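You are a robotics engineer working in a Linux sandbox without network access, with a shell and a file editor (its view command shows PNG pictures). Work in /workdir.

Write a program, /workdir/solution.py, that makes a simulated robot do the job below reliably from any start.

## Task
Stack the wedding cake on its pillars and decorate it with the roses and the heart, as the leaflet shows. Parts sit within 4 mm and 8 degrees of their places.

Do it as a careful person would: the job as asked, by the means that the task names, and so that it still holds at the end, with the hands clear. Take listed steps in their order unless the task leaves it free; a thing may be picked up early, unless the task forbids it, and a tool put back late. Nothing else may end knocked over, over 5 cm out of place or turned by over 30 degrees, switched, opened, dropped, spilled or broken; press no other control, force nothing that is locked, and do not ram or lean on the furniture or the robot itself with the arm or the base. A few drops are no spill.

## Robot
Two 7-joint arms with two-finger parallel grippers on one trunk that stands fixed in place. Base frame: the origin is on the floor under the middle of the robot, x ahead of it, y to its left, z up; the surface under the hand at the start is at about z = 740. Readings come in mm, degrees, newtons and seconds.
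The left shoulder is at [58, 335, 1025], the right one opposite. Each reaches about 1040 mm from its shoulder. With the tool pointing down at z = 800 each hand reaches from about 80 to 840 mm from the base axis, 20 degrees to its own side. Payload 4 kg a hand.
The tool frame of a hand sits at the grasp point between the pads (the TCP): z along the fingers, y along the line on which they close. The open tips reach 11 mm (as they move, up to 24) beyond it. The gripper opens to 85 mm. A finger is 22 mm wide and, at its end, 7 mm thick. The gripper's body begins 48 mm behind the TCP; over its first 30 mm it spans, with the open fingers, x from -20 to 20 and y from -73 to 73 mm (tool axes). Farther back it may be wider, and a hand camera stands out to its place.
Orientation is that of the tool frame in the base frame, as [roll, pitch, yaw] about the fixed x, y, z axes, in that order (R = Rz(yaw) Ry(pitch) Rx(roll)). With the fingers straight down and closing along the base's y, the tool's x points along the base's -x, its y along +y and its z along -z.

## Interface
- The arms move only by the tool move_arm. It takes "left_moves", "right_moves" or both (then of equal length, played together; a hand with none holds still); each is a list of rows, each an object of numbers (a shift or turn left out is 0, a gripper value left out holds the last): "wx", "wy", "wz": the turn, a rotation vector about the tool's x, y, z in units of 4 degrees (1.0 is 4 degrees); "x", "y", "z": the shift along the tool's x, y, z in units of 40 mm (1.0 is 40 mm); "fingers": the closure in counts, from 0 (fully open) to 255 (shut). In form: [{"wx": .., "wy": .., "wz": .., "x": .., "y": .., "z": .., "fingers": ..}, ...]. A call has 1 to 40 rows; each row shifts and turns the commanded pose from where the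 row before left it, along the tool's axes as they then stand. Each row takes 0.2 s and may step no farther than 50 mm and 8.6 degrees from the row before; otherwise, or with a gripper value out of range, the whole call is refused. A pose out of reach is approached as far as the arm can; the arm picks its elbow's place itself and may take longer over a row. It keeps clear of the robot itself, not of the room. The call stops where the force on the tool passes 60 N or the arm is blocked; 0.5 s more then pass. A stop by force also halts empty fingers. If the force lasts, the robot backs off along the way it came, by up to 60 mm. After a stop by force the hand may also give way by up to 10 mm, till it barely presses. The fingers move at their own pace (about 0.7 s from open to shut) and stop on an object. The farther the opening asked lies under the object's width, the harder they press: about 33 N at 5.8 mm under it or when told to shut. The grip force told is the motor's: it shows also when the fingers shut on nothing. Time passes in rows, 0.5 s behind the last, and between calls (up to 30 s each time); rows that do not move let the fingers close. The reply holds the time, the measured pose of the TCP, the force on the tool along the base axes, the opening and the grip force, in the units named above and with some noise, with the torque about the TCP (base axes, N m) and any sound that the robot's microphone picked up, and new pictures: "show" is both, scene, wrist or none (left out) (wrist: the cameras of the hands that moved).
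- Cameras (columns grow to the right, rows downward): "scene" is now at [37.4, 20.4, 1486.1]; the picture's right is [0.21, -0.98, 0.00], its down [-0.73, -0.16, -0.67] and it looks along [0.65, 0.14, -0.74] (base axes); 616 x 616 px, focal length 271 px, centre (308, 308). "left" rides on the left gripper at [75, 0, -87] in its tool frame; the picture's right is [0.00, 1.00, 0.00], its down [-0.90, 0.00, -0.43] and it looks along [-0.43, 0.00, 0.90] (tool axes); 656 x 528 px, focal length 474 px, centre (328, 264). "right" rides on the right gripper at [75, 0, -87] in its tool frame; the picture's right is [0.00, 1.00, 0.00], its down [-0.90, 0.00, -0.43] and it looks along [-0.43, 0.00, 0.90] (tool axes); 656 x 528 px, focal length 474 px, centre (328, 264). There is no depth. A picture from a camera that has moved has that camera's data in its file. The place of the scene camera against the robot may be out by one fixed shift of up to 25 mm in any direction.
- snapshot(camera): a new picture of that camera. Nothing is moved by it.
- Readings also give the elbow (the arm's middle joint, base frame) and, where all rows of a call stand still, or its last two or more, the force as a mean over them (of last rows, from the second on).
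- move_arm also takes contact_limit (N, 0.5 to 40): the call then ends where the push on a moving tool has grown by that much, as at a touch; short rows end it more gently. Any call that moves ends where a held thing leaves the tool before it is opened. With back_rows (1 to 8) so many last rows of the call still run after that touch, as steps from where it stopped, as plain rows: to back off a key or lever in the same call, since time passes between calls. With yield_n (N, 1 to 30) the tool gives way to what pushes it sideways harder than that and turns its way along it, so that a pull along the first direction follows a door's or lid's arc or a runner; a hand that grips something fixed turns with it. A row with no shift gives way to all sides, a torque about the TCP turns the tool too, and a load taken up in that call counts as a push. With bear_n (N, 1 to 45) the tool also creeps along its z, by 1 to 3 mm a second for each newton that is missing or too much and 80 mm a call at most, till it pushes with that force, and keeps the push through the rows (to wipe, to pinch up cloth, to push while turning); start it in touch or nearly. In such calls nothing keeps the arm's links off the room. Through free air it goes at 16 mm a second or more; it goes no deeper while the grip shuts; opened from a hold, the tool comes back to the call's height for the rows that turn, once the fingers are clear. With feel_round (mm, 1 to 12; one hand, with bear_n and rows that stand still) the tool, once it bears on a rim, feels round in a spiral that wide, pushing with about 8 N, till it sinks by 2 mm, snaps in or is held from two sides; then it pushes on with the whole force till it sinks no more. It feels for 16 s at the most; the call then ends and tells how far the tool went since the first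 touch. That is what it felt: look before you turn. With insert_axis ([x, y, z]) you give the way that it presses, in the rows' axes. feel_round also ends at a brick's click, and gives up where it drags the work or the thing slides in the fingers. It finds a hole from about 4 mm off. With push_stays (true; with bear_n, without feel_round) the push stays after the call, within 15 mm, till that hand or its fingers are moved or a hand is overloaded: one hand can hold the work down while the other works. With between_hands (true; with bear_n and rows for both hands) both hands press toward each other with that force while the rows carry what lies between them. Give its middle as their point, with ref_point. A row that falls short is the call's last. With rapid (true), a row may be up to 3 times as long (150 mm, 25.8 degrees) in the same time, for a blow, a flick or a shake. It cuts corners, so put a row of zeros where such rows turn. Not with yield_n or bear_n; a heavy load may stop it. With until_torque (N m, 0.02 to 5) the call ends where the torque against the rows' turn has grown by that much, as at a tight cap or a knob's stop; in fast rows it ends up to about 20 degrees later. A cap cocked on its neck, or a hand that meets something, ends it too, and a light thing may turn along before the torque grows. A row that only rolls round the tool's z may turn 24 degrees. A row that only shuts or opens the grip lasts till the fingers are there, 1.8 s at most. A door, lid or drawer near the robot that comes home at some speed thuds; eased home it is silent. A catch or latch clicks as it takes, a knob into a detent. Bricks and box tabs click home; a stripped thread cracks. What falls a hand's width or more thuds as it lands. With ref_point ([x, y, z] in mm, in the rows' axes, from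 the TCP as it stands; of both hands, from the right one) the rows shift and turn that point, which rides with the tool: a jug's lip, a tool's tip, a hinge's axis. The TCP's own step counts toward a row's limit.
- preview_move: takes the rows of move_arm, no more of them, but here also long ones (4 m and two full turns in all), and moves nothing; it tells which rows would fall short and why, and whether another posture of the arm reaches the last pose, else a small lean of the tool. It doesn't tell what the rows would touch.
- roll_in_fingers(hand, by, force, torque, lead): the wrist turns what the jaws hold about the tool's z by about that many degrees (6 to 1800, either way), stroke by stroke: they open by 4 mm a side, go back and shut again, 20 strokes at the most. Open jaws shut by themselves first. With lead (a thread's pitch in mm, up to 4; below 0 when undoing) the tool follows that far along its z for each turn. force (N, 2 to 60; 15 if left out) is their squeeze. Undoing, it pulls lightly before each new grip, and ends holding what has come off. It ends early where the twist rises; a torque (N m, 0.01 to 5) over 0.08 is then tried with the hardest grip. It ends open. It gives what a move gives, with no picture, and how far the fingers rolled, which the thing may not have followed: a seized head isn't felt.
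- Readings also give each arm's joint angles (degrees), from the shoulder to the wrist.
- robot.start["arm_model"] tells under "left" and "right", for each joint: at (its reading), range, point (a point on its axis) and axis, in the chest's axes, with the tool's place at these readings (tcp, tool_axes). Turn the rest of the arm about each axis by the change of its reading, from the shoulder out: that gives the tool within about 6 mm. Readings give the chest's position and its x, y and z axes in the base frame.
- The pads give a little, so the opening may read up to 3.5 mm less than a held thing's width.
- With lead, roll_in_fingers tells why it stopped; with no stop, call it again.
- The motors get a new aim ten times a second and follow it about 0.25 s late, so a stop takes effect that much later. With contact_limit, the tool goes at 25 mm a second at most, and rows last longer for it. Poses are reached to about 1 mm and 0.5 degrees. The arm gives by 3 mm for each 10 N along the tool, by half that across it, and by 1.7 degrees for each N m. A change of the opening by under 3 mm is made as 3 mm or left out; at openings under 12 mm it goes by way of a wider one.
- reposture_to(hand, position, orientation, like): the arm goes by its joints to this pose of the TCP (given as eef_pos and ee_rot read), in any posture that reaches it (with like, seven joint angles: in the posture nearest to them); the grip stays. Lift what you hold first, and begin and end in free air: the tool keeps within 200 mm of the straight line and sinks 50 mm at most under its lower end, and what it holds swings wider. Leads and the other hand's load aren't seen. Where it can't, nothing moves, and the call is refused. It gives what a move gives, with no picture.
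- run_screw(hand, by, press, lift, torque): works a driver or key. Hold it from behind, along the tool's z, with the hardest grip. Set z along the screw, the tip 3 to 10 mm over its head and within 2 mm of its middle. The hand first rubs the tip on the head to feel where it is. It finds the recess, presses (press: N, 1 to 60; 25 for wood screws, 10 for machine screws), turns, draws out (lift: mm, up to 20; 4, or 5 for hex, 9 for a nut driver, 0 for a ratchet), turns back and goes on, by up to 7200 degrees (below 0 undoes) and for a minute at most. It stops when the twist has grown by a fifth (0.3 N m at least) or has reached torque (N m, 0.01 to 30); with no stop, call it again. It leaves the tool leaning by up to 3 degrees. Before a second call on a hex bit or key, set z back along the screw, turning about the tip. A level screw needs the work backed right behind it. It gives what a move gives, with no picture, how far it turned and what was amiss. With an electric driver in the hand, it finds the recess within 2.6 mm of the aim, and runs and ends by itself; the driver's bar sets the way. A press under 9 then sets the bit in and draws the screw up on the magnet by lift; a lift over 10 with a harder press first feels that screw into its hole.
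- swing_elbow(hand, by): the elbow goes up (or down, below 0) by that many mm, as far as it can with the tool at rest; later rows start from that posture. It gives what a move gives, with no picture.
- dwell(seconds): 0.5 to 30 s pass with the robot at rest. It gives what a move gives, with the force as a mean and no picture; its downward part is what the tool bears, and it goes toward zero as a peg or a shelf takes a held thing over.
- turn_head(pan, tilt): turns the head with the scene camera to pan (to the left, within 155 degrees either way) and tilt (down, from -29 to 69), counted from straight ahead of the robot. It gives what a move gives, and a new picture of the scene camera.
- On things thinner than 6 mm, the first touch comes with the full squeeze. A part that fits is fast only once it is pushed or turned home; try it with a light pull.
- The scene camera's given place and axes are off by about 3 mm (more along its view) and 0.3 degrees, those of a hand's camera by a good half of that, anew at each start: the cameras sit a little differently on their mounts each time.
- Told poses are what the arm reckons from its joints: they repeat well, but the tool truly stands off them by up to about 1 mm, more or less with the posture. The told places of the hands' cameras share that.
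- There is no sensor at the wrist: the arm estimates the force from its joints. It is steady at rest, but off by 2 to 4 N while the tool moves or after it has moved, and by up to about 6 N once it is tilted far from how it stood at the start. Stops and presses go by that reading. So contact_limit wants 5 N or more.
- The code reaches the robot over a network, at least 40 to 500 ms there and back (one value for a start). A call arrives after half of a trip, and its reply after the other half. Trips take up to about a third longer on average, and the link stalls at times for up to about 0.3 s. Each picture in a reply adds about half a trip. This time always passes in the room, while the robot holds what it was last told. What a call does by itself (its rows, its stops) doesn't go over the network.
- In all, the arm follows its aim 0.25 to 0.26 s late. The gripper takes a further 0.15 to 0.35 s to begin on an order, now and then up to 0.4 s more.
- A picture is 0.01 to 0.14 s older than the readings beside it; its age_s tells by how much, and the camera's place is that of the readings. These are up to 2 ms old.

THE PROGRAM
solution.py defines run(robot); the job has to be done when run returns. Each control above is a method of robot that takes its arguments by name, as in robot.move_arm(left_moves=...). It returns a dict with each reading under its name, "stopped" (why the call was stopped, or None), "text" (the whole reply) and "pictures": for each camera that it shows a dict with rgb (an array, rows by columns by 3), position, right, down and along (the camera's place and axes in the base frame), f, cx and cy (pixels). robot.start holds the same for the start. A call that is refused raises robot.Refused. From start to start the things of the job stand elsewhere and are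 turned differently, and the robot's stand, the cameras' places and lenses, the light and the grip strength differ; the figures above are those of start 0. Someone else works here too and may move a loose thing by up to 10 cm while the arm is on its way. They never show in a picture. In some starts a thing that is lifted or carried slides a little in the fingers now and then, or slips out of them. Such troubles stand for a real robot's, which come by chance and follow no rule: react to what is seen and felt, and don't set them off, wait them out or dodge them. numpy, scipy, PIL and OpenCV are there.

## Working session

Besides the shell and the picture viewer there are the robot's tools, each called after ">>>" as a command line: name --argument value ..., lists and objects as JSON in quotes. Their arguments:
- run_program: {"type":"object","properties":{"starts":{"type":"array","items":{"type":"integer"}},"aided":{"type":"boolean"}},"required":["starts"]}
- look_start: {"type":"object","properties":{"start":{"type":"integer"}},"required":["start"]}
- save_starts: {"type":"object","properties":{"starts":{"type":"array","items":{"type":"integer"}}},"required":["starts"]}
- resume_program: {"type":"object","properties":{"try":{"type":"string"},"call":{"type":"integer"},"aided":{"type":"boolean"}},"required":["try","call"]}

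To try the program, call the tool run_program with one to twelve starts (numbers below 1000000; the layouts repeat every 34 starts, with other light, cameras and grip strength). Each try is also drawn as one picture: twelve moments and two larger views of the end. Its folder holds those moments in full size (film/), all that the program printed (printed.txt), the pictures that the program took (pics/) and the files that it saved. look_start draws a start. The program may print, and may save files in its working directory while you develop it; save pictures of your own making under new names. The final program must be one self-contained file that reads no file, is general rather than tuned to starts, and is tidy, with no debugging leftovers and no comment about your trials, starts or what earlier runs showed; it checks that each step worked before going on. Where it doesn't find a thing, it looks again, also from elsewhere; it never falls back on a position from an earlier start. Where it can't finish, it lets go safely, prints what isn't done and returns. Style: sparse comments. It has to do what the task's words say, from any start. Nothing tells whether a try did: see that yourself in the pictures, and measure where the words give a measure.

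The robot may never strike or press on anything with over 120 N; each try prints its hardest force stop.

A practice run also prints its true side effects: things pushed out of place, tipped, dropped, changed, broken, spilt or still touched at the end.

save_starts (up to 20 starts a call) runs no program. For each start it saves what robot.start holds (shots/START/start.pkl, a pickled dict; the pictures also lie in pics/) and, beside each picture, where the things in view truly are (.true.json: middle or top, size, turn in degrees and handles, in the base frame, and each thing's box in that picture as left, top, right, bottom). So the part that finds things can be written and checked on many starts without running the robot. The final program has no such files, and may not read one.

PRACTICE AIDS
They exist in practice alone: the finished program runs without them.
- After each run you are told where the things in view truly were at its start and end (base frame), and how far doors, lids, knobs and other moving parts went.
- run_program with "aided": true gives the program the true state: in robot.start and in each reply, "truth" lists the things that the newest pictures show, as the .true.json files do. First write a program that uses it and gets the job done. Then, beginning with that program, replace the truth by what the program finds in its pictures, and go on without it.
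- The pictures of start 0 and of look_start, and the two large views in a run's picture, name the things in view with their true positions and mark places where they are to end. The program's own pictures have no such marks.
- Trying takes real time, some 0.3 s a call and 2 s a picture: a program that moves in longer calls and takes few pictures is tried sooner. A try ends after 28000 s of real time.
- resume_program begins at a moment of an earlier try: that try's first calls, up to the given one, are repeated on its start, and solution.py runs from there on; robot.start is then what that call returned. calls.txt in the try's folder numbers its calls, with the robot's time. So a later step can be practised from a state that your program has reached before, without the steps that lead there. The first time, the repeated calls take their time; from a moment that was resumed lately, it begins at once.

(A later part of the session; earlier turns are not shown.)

```bash
cd /workdir; ls; ls dev dev/src; wc -l dev/src/*; cat dev/build.sh; cat dev/src/a_model.py
```

```text
dev
pics
runs
shots
solution.py
start0
dev:
base.py
build.sh
ed.py
ev.py
geo.py
ik.py
inhand.py
joints.py
mock.py
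mont.py
moved.py
rec.py
src
src_v1
summ.py
t1.py
t10.py
t11.py
t12.py
t13.py
t2.py
t3.py
t3lib.py
t4.py
t5.py
t6.py
t7.py
t8.py
t9.py
up.py
vis0.py
vm.py

dev/src:
a_model.py
b_vision.py
c_moving.py
d_job.py
z_dev.py
  290 dev/src/a_model.py
  255 dev/src/b_vision.py
  135 dev/src/c_moving.py
  532 dev/src/d_job.py
  110 dev/src/z_dev.py
 1322 total
#!/bin/bash
# build.sh [dev]
cd /workdir/dev/src
cat [a-y]_*.py > ../vm.py
if [ "$1" = dev ]; then cat ../vm.py z_dev.py > /workdir/solution.py; else cp ../vm.py /workdir/solution.py; fi
python3 -m pyflakes ../vm.py 2>/dev/null; python3 -c "import ast;ast.parse(open('/workdir/solution.py').read())"; wc -l ../vm.py
"""Builds the wedding cake in the leaflet's order. Lengths are in mm, angles in degrees."""
from contextlib import suppress
from dataclasses import dataclass
from functools import cached_property, lru_cache
from itertools import combinations, islice, product

import cv2
import numpy as np
from scipy.optimize import differential_evolution, least_squares
from scipy.spatial.transform import Rotation

UP = np.array([0.0, 0.0, 1.0])
DOWN = np.diag([-1.0, 1.0, -1.0])
SHOULDER = {"left": np.array([58.0, 335.0, 1025.0]), "right": np.array([58.0, -335.0, 1025.0])}
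ARM_LENGTH = 712.0
HAND_LENGTH = 309.5
OPEN = 85.3
TABLE = 740.0
CAMERA_AT = np.array([75.0, 0.0, -87.4])
CAMERA_AXES = np.array([[0.0, -0.9027, -0.4303], [1.0, 0.0, 0.0], [0.0, -0.4303, 0.9027]])


class Trouble(Exception):
    """A step did not work."""


# Geometry

def turn(axis, degrees):
    return Rotation.from_euler(axis, degrees, degrees=True).as_matrix()


def wrap(degrees, period=360.0):
    return (degrees + period / 2) % period - period / 2


def bearing(vector):
    return np.degrees(np.arctan2(vector[1], vector[0]))


def ahead(heading):
    return turn("z", heading)[:, 0]


def leaning(heading, lean):
    """Fingers down and leaning toward the heading, with the camera on the rear side."""
    return turn("z", heading) @ turn("y", -lean) @ DOWN


class Pose:
    def __init__(self, p, R=np.eye(3)):
        self.p, self.R = np.array(p, float), R

    def __matmul__(self, other):
        return Pose(self.at(other.p), self.R @ other.R)

    def at(self, points):
        return self.p + np.asarray(points, float) @ self.R.T

    def inverse(self):
        return Pose(-self.R.T @ self.p, self.R.T)

    def moved(self, shift):
        return Pose(self.p + shift, self.R)

    def turn_to(self, other):
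        return Rotation.from_matrix(self.R.T @ other.R).as_rotvec(degrees=True)

    def toward(self, other, share):
        part = Rotation.from_rotvec(self.turn_to(other) * share, degrees=True).as_matrix()
        return Pose(self.p + (other.p - self.p) * share, self.R @ part)

    def distance(self, other):
        return np.linalg.norm(other.p - self.p)

    def near(self, other):
        return self.distance(other) < 5 and abs(wrap(self.yaw - other.yaw)) < 6

    @property
    def yaw(self):
        return bearing(self.R[:, 0])

    @property
    def tilt(self):
        return np.degrees(np.arccos(min(1.0, self.R[2, 2])))


def upright(p, yaw):
    return Pose(p, turn("z", yaw))


def ring(radius, z, count):
    angles = np.arange(count) * 2 * np.pi / count
    return np.c_[radius * np.cos(angles), radius * np.sin(angles), np.full(count, z)]


def grid(*axes):
    return np.stack(np.meshgrid(*axes), -1).reshape(-1, len(axes))


def line(start, goal, step):
    """Poses from start to goal, both included."""
    count = max(start.distance(goal) / step, np.linalg.norm(start.turn_to(goal)) / 7, 1)
    return [start.toward(goal, share) for share in np.linspace(0, 1, int(np.ceil(count)) + 1)]


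# The hand

def fingertip(opening):
    """How far the tips stand beyond the TCP."""
    return np.sqrt(57.5 ** 2 - (37 - (OPEN - opening) / 2) ** 2) - 33


@lru_cache(maxsize=None)
def hand_points(opening):
    def box(x, y, z, step):
        return grid(*(np.linspace(lo, hi, int(np.ceil((hi - lo) / step)) + 1) for lo, hi in (x, y, z)))

    pad, tip = opening / 2, fingertip(opening)
    finger = np.vstack([box((-11, 11), (pad, pad + 8), (tip - 8, tip), 6),
                        box((-11, 11), (pad, pad + 12), (tip - 22, tip - 14), 8),
                        box((-12, 12), (pad, pad + 17), (tip - 36, tip - 29), 9),
                        box((-14, 14), (pad + 12, pad + 31), (tip - 57, tip - 45), 10),
                        box((-20, 20), (pad + 2, pad + 13), (tip - 50, tip - 39), 11),
                        box((-20, 20), (25, 45), (-66, -56), 11),
                        box((-12, 12), (50, 68), (-92, -60), 12)])
    wrist = [ring(46, z, 14) for z in range(-300, -110, 20)]
    return np.vstack([finger, finger * [1, -1, 1], *wrist,
                      box((-37, 37), (-43, 43), (-100, -70), 16),
                      box((48, 91), (-16, 16), (-106, -72), 12),
                      box((-60, 60), (-45, 45), (-150, -120), 18)])


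def clearance(points, columns):
    """Least distance from the points to upright columns, given as rows of x, y, radius and top."""
    side = np.hypot(points[:, :1] - columns[:, 0], points[:, 1:2] - columns[:, 1]) - columns[:, 2]
    over = points[:, 2:] - columns[:, 3]
    return np.where((side > 0) & (over > 0), np.hypot(side, over), np.maximum(side, over)).min()


def spare_reach(pose, hand="left"):
    return ARM_LENGTH - np.linalg.norm(pose.at([0, 0, -HAND_LENGTH]) - SHOULDER[hand])


def cramped(pose):
    """Whether the left arm would be folded up or have its upper arm upright, where it slips into awkward postures."""
    wrist = pose.at([0, 0, -HAND_LENGTH]) - SHOULDER["left"]
    return np.linalg.norm(wrist) < 330 or np.linalg.norm(wrist - 420 * UP) < 365


def facing(point):
    return bearing(point - SHOULDER["left"])


def winding(pose):
    """How far the left hand is turned to the left of its arm. The wrist allows from about 0 to 320."""
    return wrap(pose.yaw - facing(pose.p) + 25) + 155


# The kit

def flanks(*profile):
    """Strokes along both sides of a turned shape, given as (radius, height), seen from its -x side."""
    return [np.linspace([0, side * r1, z1], [0, side * r2, z2], 4)
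            for (r1, z1), (r2, z2) in zip(profile, profile[1:]) for side in (1, -1)]


def rims(*circles):
    """Strokes along the near side of these circles, or the far side where the radius is negative."""
    angles = np.radians(np.linspace(10, 60, 4))
    return [np.c_[-r * np.cos(angles), side * r * np.sin(angles), np.full(4, z)]
            for r, z in circles for side in (1, -1)]


def pillar_outline(spike, stem, collar, top):
    return np.array(flanks((1.3, -spike), (stem, 4.5 - spike), (stem, -spike / 2), (stem, -6))
                    + flanks((collar, 0.3), (collar, 3.3)) + flanks((3, top + 1), (3, top + 5), (1.3, top + 8.5))
                    + rims((1.3, -spike), (collar, 0.3), (collar, 3.3), (collar, top - 2.7), (collar, top + 0.2)))


def heart_outline():
    t = np.radians([np.linspace(start, start + 15, 4) for start in (25, 45, 105, 125)])
    height = 35.8 + 1.28 * (13 * np.cos(t) - 5 * np.cos(2 * t) - 2 * np.cos(3 * t) - np.cos(4 * t))
    half = np.stack([np.where(t < 1.5, 0, -2.5), 20.7 * np.sin(t) ** 3, height], -1)
    return np.array([*half, *half * [1, -1, 1], *flanks((0.6, -23), (2.3, -20.5), (2.3, -11), (2.3, -4)),
                     *flanks((6.7, 0.9), (6.7, 3.6)), *rims((0.6, -23), (6.7, 0.9))])


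@dataclass(eq=False)
class Kind:
    """A part with a spike. Its origin lies where it meets the surface it stands in."""
    name: str
    radius: float
    height: float
    spike: float
    hole: float
    width: float
    opening: float
    grips: tuple
    outline: np.ndarray

    def tools(self):
        """The tool's poses on the part. A grip is a lean and the place of the pads' front corner."""
        corner = Pose([11, 0, -fingertip(self.width)])
        return [Pose([past, 0, level], leaning(0, lean)) @ corner for lean, past, level in self.grips]

    def points(self):
        return np.vstack([[0, 0, -self.spike], ring(self.hole, 6 - self.spike, 4), ring(self.radius, 0, 8)])


LARGE_ROSE = Kind("large rose", 17.5, 26, 24, 3.0, 34, 48, ((15, 8.5, 10), (25, 9.5, 13.5)),
                  np.array(rims((11, 2.4), (-16, 22.4))))
ROSE = Kind("rose", 13.5, 22, 24, 3.0, 26.5, 40, ((15, 8.5, 10), (25, 9, 13)),
            np.array(rims((8.4, 2), (-12.4, 19))))
LONG_PILLAR = Kind("long pillar", 10, 73, 32, 5.3, 14.6, 32, ((35, 11, 31), (28, 9, 26), (43, 11, 37)),
                   pillar_outline(32, 4.6, 10, 65))
SHORT_PILLAR = Kind("short pillar", 8.5, 53, 24, 4.5, 12, 28, ((35, 8, 18), (26, 5.5, 13.5), (43, 8, 22)),
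                    pillar_outline(24, 3.7, 8.2, 45))
HEART = Kind("heart", 20, 52, 23, 3.0, 41, 56, ((35, 14, 39), (45, 14, 43)), heart_outline())
ROSES = (LARGE_ROSE, ROSE)


@dataclass(eq=False)
class Site:
    """A hole for one kind of part."""
    kind: Kind
    u: float
    v: float
    filled: bool = False


@dataclass
class Mark:
    """Something on a stand that shows as a blob in a picture."""
    look: str
    point: np.ndarray
    size: float
    site: Site = None


class Stand:
    """A tier or the rack. Its place is the middle of its foot, and level the height it should rest at."""

    def __init__(self, name, height, radius, sites, bulk, beads=0):
        self.name, self.height, self.radius, self.sites = name, height, radius, sites
        self.bulk, self.beads = bulk, beads
        self.place, self.level = None, TABLE

    def hole(self, site):
        return self.place.at([site.u, site.v, self.height])

    def top(self):
        return self.place.at([0, 0, self.height])

    def marks(self):
        marks = [Mark("gold", point, 1.6) for point in ring(self.radius + 0.6, self.height - 7, self.beads)]
        for site in self.sites:
            kind, point = site.kind, np.array([site.u, site.v, self.height])
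            if not site.filled:
                marks.append(Mark("dark", point - 0.5 * UP, kind.hole, site))
            elif kind in ROSES:
                marks.append(Mark("red", point + 0.55 * kind.height * UP, kind.radius, site))
        return marks

    def columns(self, body=True, without=None):
        local = list(self.bulk) if body else []
        for site in self.sites:
            if site.filled and site is not without:
                top = self.height + site.kind.height
                spread = [(v, 4.5) for v in range(-16, 17, 4)] if site.kind is HEART else [(0, site.kind.radius)]
                local += [(site.u, site.v + v, radius, top) for v, radius in spread]
        return [(*self.place.at([u, v, 0])[:2], radius, self.place.p[2] + top) for u, v, radius, top in local]


def square(kind, half):
    return [Site(kind, u, v) for u in (half, -half) for v in (half, -half)]


def make_stands():
    cross = [Site(ROSE, u, v) for u, v in ((70, 0), (0, 70), (0, -70), (-70, 0))]
    rows = [Site(kind, u, v, True) for kind, u in ((ROSE, -78), (SHORT_PILLAR, 26), (LONG_PILLAR, 78))
            for v in (75, 25, -25, -75)]
    return (Stand("rack", 42, 100, [Site(LARGE_ROSE, -26, 50, True), Site(HEART, -26, -50, True), *rows],
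                  [(u, v, 50, 42) for u in (-70, 0, 70) for v in (-67, 0, 67)]),
            Stand("bottom tier", 82, 90, [Site(LARGE_ROSE, 0, 0), *cross, *square(LONG_PILLAR, 36)],
                  [(0, 0, 112, 12), (0, 0, 92, 82)], beads=8),
            Stand("middle tier", 66, 55, square(SHORT_PILLAR, 21), [(0, 0, 72, 14), (0, 0, 57, 66)], beads=8),
            Stand("small tier", 59, 27, [Site(HEART, 0, 0)], [(0, 0, 41, 14), (0, 0, 29, 59)], beads=4))
```

```bash
cd /workdir; cat dev/src/b_vision.py
```

```text
# Seeing

def log_colour(picture):
    return np.log(cv2.GaussianBlur(picture["rgb"].astype(np.float32), (0, 0), 0.7) + 4)


def colour_cast(picture):
    """Most of a picture taken from above shows the grey table."""
    usable = (picture["rgb"].max(2) < 250) & (picture["rgb"].min(2) > 50)
    colour = log_colour(picture)[usable]
    return np.median(colour - colour[:, 1:2], axis=0)


def blobs(mask, least, most):
    count, labels, stats, _ = cv2.connectedComponentsWithStats(mask.astype(np.uint8))
    found = []
    for label in range(1, count):
        x, y, w, h, area = stats[label]
        if least <= area <= most and x > 0 and y > 0 and x + w < mask.shape[1] and y + h < mask.shape[0]:
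            rows, cols = np.nonzero(labels[y:y + h, x:x + w] == label)
            found.append(np.c_[cols + x, rows + y].astype(float))
    return found


class View:
    """A picture of the left hand's camera. Mount is the camera's true pose in the tool frame."""

    def __init__(self, picture, mount, cast):
        axes = np.stack([picture["right"], picture["down"], picture["along"]], 1)
        R = Rotation.from_matrix(axes @ CAMERA_AXES.T).as_matrix()
        self.tool = Pose(picture["position"] - R @ CAMERA_AT, R)
        self.eye = self.tool @ mount
        self.f, self.centre = picture["f"], np.array([picture["cx"], picture["cy"]]) - 0.5
        colour = log_colour(picture) - cast
        self.light = colour.mean(2)
        self.yellow = colour[..., 1] - colour[..., 2]
        self.red = colour[..., 0] - colour[..., 1] - self.yellow

    def project(self, points):
        local = (points - self.eye.p) @ self.eye.R
        return local[..., :2] / local[..., 2:] * self.f + self.centre

    def on_plane(self, pixels, z):
        rays = np.insert((np.atleast_2d(pixels) - self.centre) / self.f, 2, 1, axis=1) @ self.eye.R.T
        return self.eye.p + rays * (z - self.eye.p[2]) / np.minimum(rays[:, 2:], -1e-3)

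    def scale(self, point):
        """Millimetres to a pixel at that point."""
        return (point - self.eye.p) @ self.eye.R[:, 2] / self.f

    def sample(self, channel, points):
        pixels = self.project(points).astype(np.float32).reshape(-1, points.shape[-2], 2)
        return cv2.remap(channel, pixels, None, cv2.INTER_LINEAR).reshape(points.shape[:-1] + channel.shape[2:])

    def slopes(self, blur):
        """How brightness and colour change to the right and downward."""
        smooth = cv2.GaussianBlur(np.dstack([self.light, self.yellow + self.red]), (0, 0), blur)
        return np.dstack([cv2.Sobel(smooth, -1, 1, 0), cv2.Sobel(smooth, -1, 0, 1)]) * blur / 3

    @cached_property
    def blobs(self):
        around = cv2.morphologyEx(self.light, cv2.MORPH_CLOSE, np.ones((55, 55), np.uint8))
        golden = cv2.morphologyEx(self.yellow, cv2.MORPH_TOPHAT, np.ones((33, 33), np.uint8))
        red = cv2.morphologyEx(np.uint8(self.red > 0.24), cv2.MORPH_CLOSE, np.ones((3, 3), np.uint8))
        return {"dark": blobs((self.light < around - 0.53) & (self.red < 0.2), 6, 2500),
                "gold": blobs((golden > 0.21) & (self.light > np.log(38)), 3, 900),
                "red": blobs(red, 80, 40000)}

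    def spots(self, look, size, z):
        """Pixels and places, at height z, of the blobs that have this look and radius."""
        found = []
        for blob in self.blobs[look]:
            pixel = blob.mean(0)
            point = self.on_plane(pixel, z)[0]
            if look == "dark":
                narrow, wide = 2 * np.sqrt(np.abs(np.linalg.eigvalsh(np.cov(self.on_plane(blob, z)[:, :2].T))))
                fits = abs(wide - size - 0.3) < 0.85 and narrow > 0.72 * wide
            else:
                slant = np.cos(np.arctan(np.linalg.norm(pixel - self.centre) / self.f))
                share = np.sqrt(len(blob) / np.pi * slant) * self.scale(point) / size
                fits = 0.5 < share < 1.7 if look == "gold" else 0.8 < share < 1.15
            if fits:
                found.append((pixel, point))
        return found


@dataclass
class Match:
    view: View
    mark: Mark
    pixel: np.ndarray
    point: np.ndarray

    def misfit(self, place):
        point = place.at(self.mark.point)
        doubt = {"dark": 0.3, "gold": 0.45, "red": 1.5}[self.mark.look]
        return (self.view.project(point) - self.pixel) * self.view.scale(point) / doubt


def agreeing(matches, place):
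    """The matches that agree with this place, one for each mark in each view, and their score."""
    points = place.at([match.mark.point for match in matches])
    eyes = np.array([match.view.eye.p for match in matches])
    rays = np.array([match.point for match in matches]) - eyes
    gaps = np.linalg.norm(np.cross(points - eyes, rays), axis=1) / np.linalg.norm(rays, axis=1)
    best = {}
    for k in np.nonzero(gaps < 4)[0]:
        match, key = matches[k], (id(matches[k].view), id(matches[k].mark))
        if match.mark.look == "gold" and ahead(bearing(points[k] - place.p)) @ rays[k] > -0.2 * np.linalg.norm(rays[k]):
            continue
        if gaps[k] < best.get(key, (4 if match.mark.look == "red" else 2.6,))[0]:
            best[key] = (gaps[k], match)
    return [match for _, match in best.values()], sum(1 - gap / 10 for gap, _ in best.values())


def has_ribbon(view, stand, place):
    toward = bearing(view.eye.p - place.p)
    points = np.array([place.p + ahead(toward + a) * stand.radius + z * UP
                       for z in (19, 23, 27) for a in range(-60, 61, 20)])
    return (view.sample(view.red, points).reshape(3, -1).max(0) > 0.12).sum() >= 3


def pairings(views, stand, guess):
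    """Every blob with every mark of the stand that it may be."""
    level = stand.level if guess is None else guess.p[2]
    matches, spots = [], {}
    for view, mark in product(views, stand.marks()):
        key = (id(view), mark.look, mark.size, mark.point[2])
        if key not in spots:
            spots[key] = view.spots(mark.look, mark.size, level + mark.point[2])
        matches += [Match(view, mark, pixel, point) for pixel, point in spots[key]
                    if guess is None or np.linalg.norm((point - guess.p)[:2]) < 2 * stand.radius + 130]
    return matches


def in_place(view, stand):
    """Whether the view, which may be a grazing one, shows the stand where it is thought to be."""
    matches = pairings([view], stand, stand.place)
    count = len(agreeing(matches, stand.place)[0]) if matches else 0
    return count + (stand.beads > 0 and has_ribbon(view, stand, stand.place)) >= 2


def identify(views, stand, guess, others=()):
    """The stand's place and the matches that show it. Of places that fit alike, the one nearest the guess is taken."""
    level = stand.level if guess is None else guess.p[2]
    matches = pairings(views, stand, guess)
    old_yaw = 0 if guess is None else guess.yaw
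    places = [(old_yaw, match, match) for match in matches]
    for a, b in combinations(matches, 2):
        wanted, seen = (b.mark.point - a.mark.point)[:2], (b.point - a.point)[:2]
        if np.hypot(*wanted) > 15 and abs(np.hypot(*wanted) - np.hypot(*seen)) < 3:
            places.append((bearing(seen) - bearing(wanted), a, b))
    best = (0, None, [])
    for yaw, a, b in places:
        place = upright((a.point + b.point - turn("z", yaw) @ (a.mark.point + b.mark.point)) / 2, yaw)
        place.p[2] = level
        if any(np.linalg.norm((place.p - other.place.p)[:2]) < other.radius + stand.radius for other in others):
            continue
        found, score = agreeing(matches, place)
        swung = abs(wrap(yaw - old_yaw))
        score -= swung / 150
        if guess is None or np.linalg.norm((place.p - guess.p)[:2]) > 12 or swung > 12:
            enough = len(found) >= 4 or (len(stand.sites) == 1 and any(match.mark.site for match in found))
            if not enough or (stand.beads and len(found) < 6 and not has_ribbon(views[0], stand, place)):
                continue
            score -= 0.9
        if score > best[0]:
            best = (score, place, found)
    return best[1:]


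def refine(matches, place, level, slack, firm):
    """The place that fits the matches best. Slack says how far height and tilt may be off;
    a firm place is given up only as far as the matches demand."""
    def changed(q):
        return Pose(place.p + q[:3], Rotation.from_rotvec(q[3:], degrees=True).as_matrix() @ place.R)

    def misfits(q):
        expected = [*(q[:2] / (1.5 if firm else 20)), (place.p[2] + q[2] - level) / slack,
                    *(q[3:5] / (0.3 * slack)), q[5] / (1.2 if firm else 5)]
        return np.concatenate([*(match.misfit(changed(q)) for match in matches), expected])

    result = changed(least_squares(misfits, np.zeros(6), loss="soft_l1", f_scale=1.5).x)
    return result if slack > 2 else upright(result.p, result.yaw)


def fit_mount(view):
    """The camera's pose on the hand, from the edges of the open fingers, and the misfit in pixels."""
    def find(edge, span):
        pixels = view.project(view.tool.at(edge))
        inside = view.project(view.tool.at([5, 1.05 * edge[0, 1], 0]))
        normal = (pixels[-1] - pixels[0])[::-1] * [1, -1]
        normal *= np.sign(normal @ (pixels[7] - inside)) / np.linalg.norm(normal)
        steps = np.arange(-span, span, 0.25)
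        across = (pixels[:, None] + steps[:, None] * normal).astype(np.float32)
        profile = np.median(cv2.remap(np.exp(view.light), across, None, cv2.INTER_LINEAR), axis=0)
        slope = np.gradient(profile).clip(1e-3)
        weights = slope ** 2 * (np.abs(steps - steps[np.argmax(slope / profile)]) < 2.5)
        return edge[7], pixels[7] + normal * np.average(steps, weights=weights), normal

    def misfits(at):
        view.eye = view.tool @ Pose(at, CAMERA_AXES)
        return np.array([(view.project(view.tool.at(point)) - pixel) @ normal for point, pixel, normal in found])

    edges = [np.linspace(start, end, 15) * [1, side * OPEN / 2, 1] for side in (1, -1)
             for start, end in (((-11, 1, -20), (-11, 1, 2)), ((-6, 1, 10.8), (7, 1, 10.8)))]
    at = CAMERA_AT
    for span in (28, 8):
        found = [find(edge, span) for edge in edges]
        at = least_squares(misfits, at, loss="soft_l1", f_scale=0.5).x
        misfit = np.abs(misfits(at)).max()
    return Pose(at, CAMERA_AXES), misfit


def fit_outline(view, strokes, guess, pivot, drop, rise, pitch):
    """The pose at which the strokes lie best on edges in the picture, and how well, from 0 to 1.
    It may lie lower or higher than the guess, and pitched about the height of the pivot."""
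    def cost(trials, slopes):
        R = Rotation.from_euler("xy", trials[:, 3:], degrees=True).as_matrix()
        points = guess.at(np.einsum("nij,skj->nski", R, strokes - pivot * UP) + pivot * UP + trials[:, None, None, :3])
        along = np.gradient(view.project(points), axis=2)
        along /= np.linalg.norm(along, axis=3, keepdims=True)
        change = view.sample(slopes, points.reshape(len(trials), -1, 3)).reshape(*points.shape[:3], 4)
        edges = np.linalg.norm((change[..., :2] * along[..., 1:] - change[..., 2:] * along[..., :1]).mean(2), axis=2)
        return np.abs(trials) @ [0.006, 0.006, 0.002, 0.006, 0.002] - (edges / (edges + 0.08)).mean(1)

    depth = min(pitch, 4)
    trials = grid(np.linspace(-depth, depth, 5), [0], np.arange(-drop, rise, 0.4), [0], np.arange(-pitch, pitch + 1))
    trials = trials[np.argsort(cost(trials, view.slopes(1.6)))[:80]]
    trials += np.random.default_rng(0).normal(size=trials.shape) * [0.3, 0.3, 0, 0.3, 0]
    sharp = view.slopes(0.8)
    best = differential_evolution(lambda q: cost(q.T, sharp),
                                  [(-1.5 * depth, 1.5 * depth), (-2, 2), (-drop, rise), (-2, 2), (-pitch, pitch)],
                                  strategy="rand1bin", maxiter=40, tol=1e-3, mutation=(0.4, 0.8), recombination=0.95,
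                                  seed=0, polish=False, init=trials, updating="deferred", vectorized=True)
    return guess @ Pose(best.x[:3] * [1, 0, 1] + pivot * UP, turn("y", best.x[4])) @ Pose(-pivot * UP), -best.fun


def fit_hold(view, kind, tool):
    """The tool's pose on the part in its fingers, which may have slid."""
    guess, pivot = view.tool @ tool.inverse(), tool.at([0, 0, 12])[2]
    near, wide = ((3, 3, 0), (10, 6, 0)) if kind in ROSES else ((3, 3, 2), (20, 12, 24))
    (near, near_score), (wide, wide_score) = (fit_outline(view, kind.outline, guess, pivot, *limits)
                                              for limits in (near, wide))
    part, tip = wide if wide_score > near_score + 0.04 else near, Pose([0, 0, -kind.spike])
    return part.inverse() @ view.tool if (part @ tip).distance(guess @ tip) > 2 else tool


def standing(view, stand, site):
    """Whether a part is seen to stand in this hole."""
    kind, hole = site.kind, stand.hole(site)
    if kind in ROSES:
        return (view.sample(view.red, hole + ring(0.6 * kind.radius, 0.6 * kind.height, 12)) > 0.24).sum() >= 11
    guess = upright(hole, stand.place.yaw if kind is HEART else bearing(hole - view.eye.p))
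    return fit_outline(view, kind.outline[kind.outline[:, 0, 2] > 0], guess, 0, 2, 5, 2)[1] > 0.45
```

```bash
cd /workdir; cat dev/src/c_moving.py
```

```text
# Moving

POSTURE = [-5, 18, -35, 85, 10, 84, 147]
PLATE = 71.3
LIFTER_SLOPE = 35


def row(a, b):
    values = [*(a.R.T @ (b.p - a.p) / 40), *(a.turn_to(b) / 4)]
    return dict(zip(("x", "y", "z", "wx", "wy", "wz"), map(float, values)))


def rows(path):
    return [row(a, b) for a, b in zip(path, path[1:])]


def closure(opening):
    return int(np.clip(round((OPEN - opening) / OPEN * 255), 0, 255))


def through(stops, step):
    return stops[:1] + [pose for a, b in zip(stops, stops[1:]) for pose in line(a, b, step)[1:]]


def routes(start, goal):
    """Ways from start to goal, shortest first: straight, or raised and drawn back toward the robot."""
    found = []
    for rise, back, late in product((0, 40, 90, 150, 220, 300, 380), (0, 70, 150, 240), (False, True)):
        level = min(start.p[2], goal.p[2]) + rise
        limit = max(max(start.p[0], goal.p[0]) - back, 330)
        first, last = (Pose([min(end.p[0], limit), end.p[1], max(end.p[2], level)], end.R) for end in (start, goal))
        stops = [start, first, last, goal]
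        if late:
            stops[1:3] = Pose([*start.p[:2], first.p[2]], start.R), first, last, Pose([*goal.p[:2], last.p[2]], goal.R)
        stops = stops[:1] + [b for a, b in zip(stops, stops[1:]) if a.distance(b) > 0 or a.R is not b.R]
        found.append((sum(a.distance(b) + 10 for a, b in zip(stops, stops[1:])), stops))
    return [stops for _, stops in sorted(dict(found).items())]


def is_free(stops, points, columns, hand, wanted):
    """Whether the route is in reach and keeps the wanted margin, which may shrink toward its ends."""
    ends = [(end, clearance(end.at(points), columns)) for end in (stops[0], stops[-1])]
    reach = min(12, *(spare_reach(end, hand) for end, _ in ends))
    for pose in through(stops, 14)[1:-1]:
        margin = min(wanted, *(room + 0.15 * pose.distance(end) - 1 for end, room in ends))
        if spare_reach(pose, hand) < reach or clearance(pose.at(points), columns) < margin:
            return False
    return True


class Arms:
    """The robot's controls. Moves return why they were stopped, or None."""

    def __init__(self, robot):
        self.robot, self.state = robot, robot.start

    def pose(self, hand="left"):
        return Pose(self.state[f"{hand}_eef_pos"], turn("xyz", self.state[f"{hand}_ee_rot"]))

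    def width(self, hand="left"):
        return self.state[f"{hand}_grip_width"]

    def play(self, paths, opening=None, **options):
        moves = {f"{hand}_moves": rows(path) + [{}] * 3 for hand, path in paths.items()}
        first = next(iter(moves.values()))
        if opening is not None:
            first[0]["fingers"] = closure(opening)
        for k in range(0, len(first), 40):
            self.state = self.robot.move_arm(**{name: part[k:k + 40] for name, part in moves.items()}, **options)
            if self.state["stopped"]:
                break
        return self.state["stopped"]

    def go(self, goal, step, hand="left", **options):
        return self.play({hand: line(self.pose(hand), goal, step)}, **options)

    def shift(self, by, step, hand="left", **options):
        return self.go(self.pose(hand).moved(by), step, hand, **options)

    def lower(self, goal, step, point=(0, 0, 0), hand="left", **options):
        """Brings a point of the tool over its goal and then straight there. The wrist, which has play, keeps still."""
        pose = self.pose(hand)
        way = goal.at(point) - pose.at(point)
        over = pose.moved([way[0], way[1], np.clip(way[2], -1, 1)])
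        return self.play({hand: through([pose, over, pose.moved(way)], step)}, **options)

    def grip(self, opening):
        self.state = self.robot.move_arm(left_moves=[{"fingers": closure(opening)}])

    def wait(self, seconds):
        self.state = self.robot.dwell(seconds=seconds)

    def reposture(self, pose, hand):
        orientation = Rotation.from_matrix(pose.R).as_euler("xyz", degrees=True)
        self.state = self.robot.reposture_to(hand=hand, position=pose.p.tolist(), orientation=orientation.tolist(),
                                             like=POSTURE)

    def can_follow(self, stops, hand):
        reply = self.robot.preview_move(**{f"{hand}_moves": rows(stops)})
        return f"{hand} hand would fall short" not in reply

    def picture(self):
        return self.robot.snapshot(camera="left")["pictures"]["left"]


class Lifters:
    """Both hands wide open, each with its lower finger as a ramp under the middle tier's plate.
    Across is the direction from the right hand to the left, and gap how far each is drawn back."""

    def __init__(self, centre, across, gap):
        self.centre, self.across, self.gap = centre, across, gap

    def poses(self):
        slope = np.radians(LIFTER_SLOPE)
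        level = 1 + 7.5 * np.cos(slope)
        radius = PLATE - (11 - level) / np.tan(slope) + self.gap
        poses = {}
        for hand, side in (("left", 1), ("right", -1)):
            R = turn("z", self.across - 90) @ turn("x", side * (LIFTER_SLOPE - 90)) @ DOWN
            edge = self.centre + side * radius * ahead(self.across) + level * UP
            poses[hand] = Pose(edge - R @ [0, side * OPEN / 2, fingertip(OPEN)], R @ turn("z", 90 + 90 * side))
        return poses

    def move(self, arms, centre, gap, step, across=None, **options):
        a, b = np.r_[self.centre, self.across, self.gap], np.r_[centre, across or self.across, gap]
        count = int(np.ceil(1.6 * max(np.linalg.norm((b - a) * [1, 1, 1, 4, 1]) / step, 2)))
        shares = (1 - np.cos(np.linspace(0, np.pi, count + 1))) / 2
        poses = [Lifters(q[:3], *q[3:]).poses() for q in a + shares[:, None] * (b - a)]
        stopped = arms.play({hand: [pose[hand] for pose in poses] for hand in SHOULDER}, **options)
        self.centre, self.across, self.gap = b[:3], *b[3:]
        if stopped:
            self.centre = self.centre + arms.pose().p - poses[-1]["left"].p
        return stopped
```

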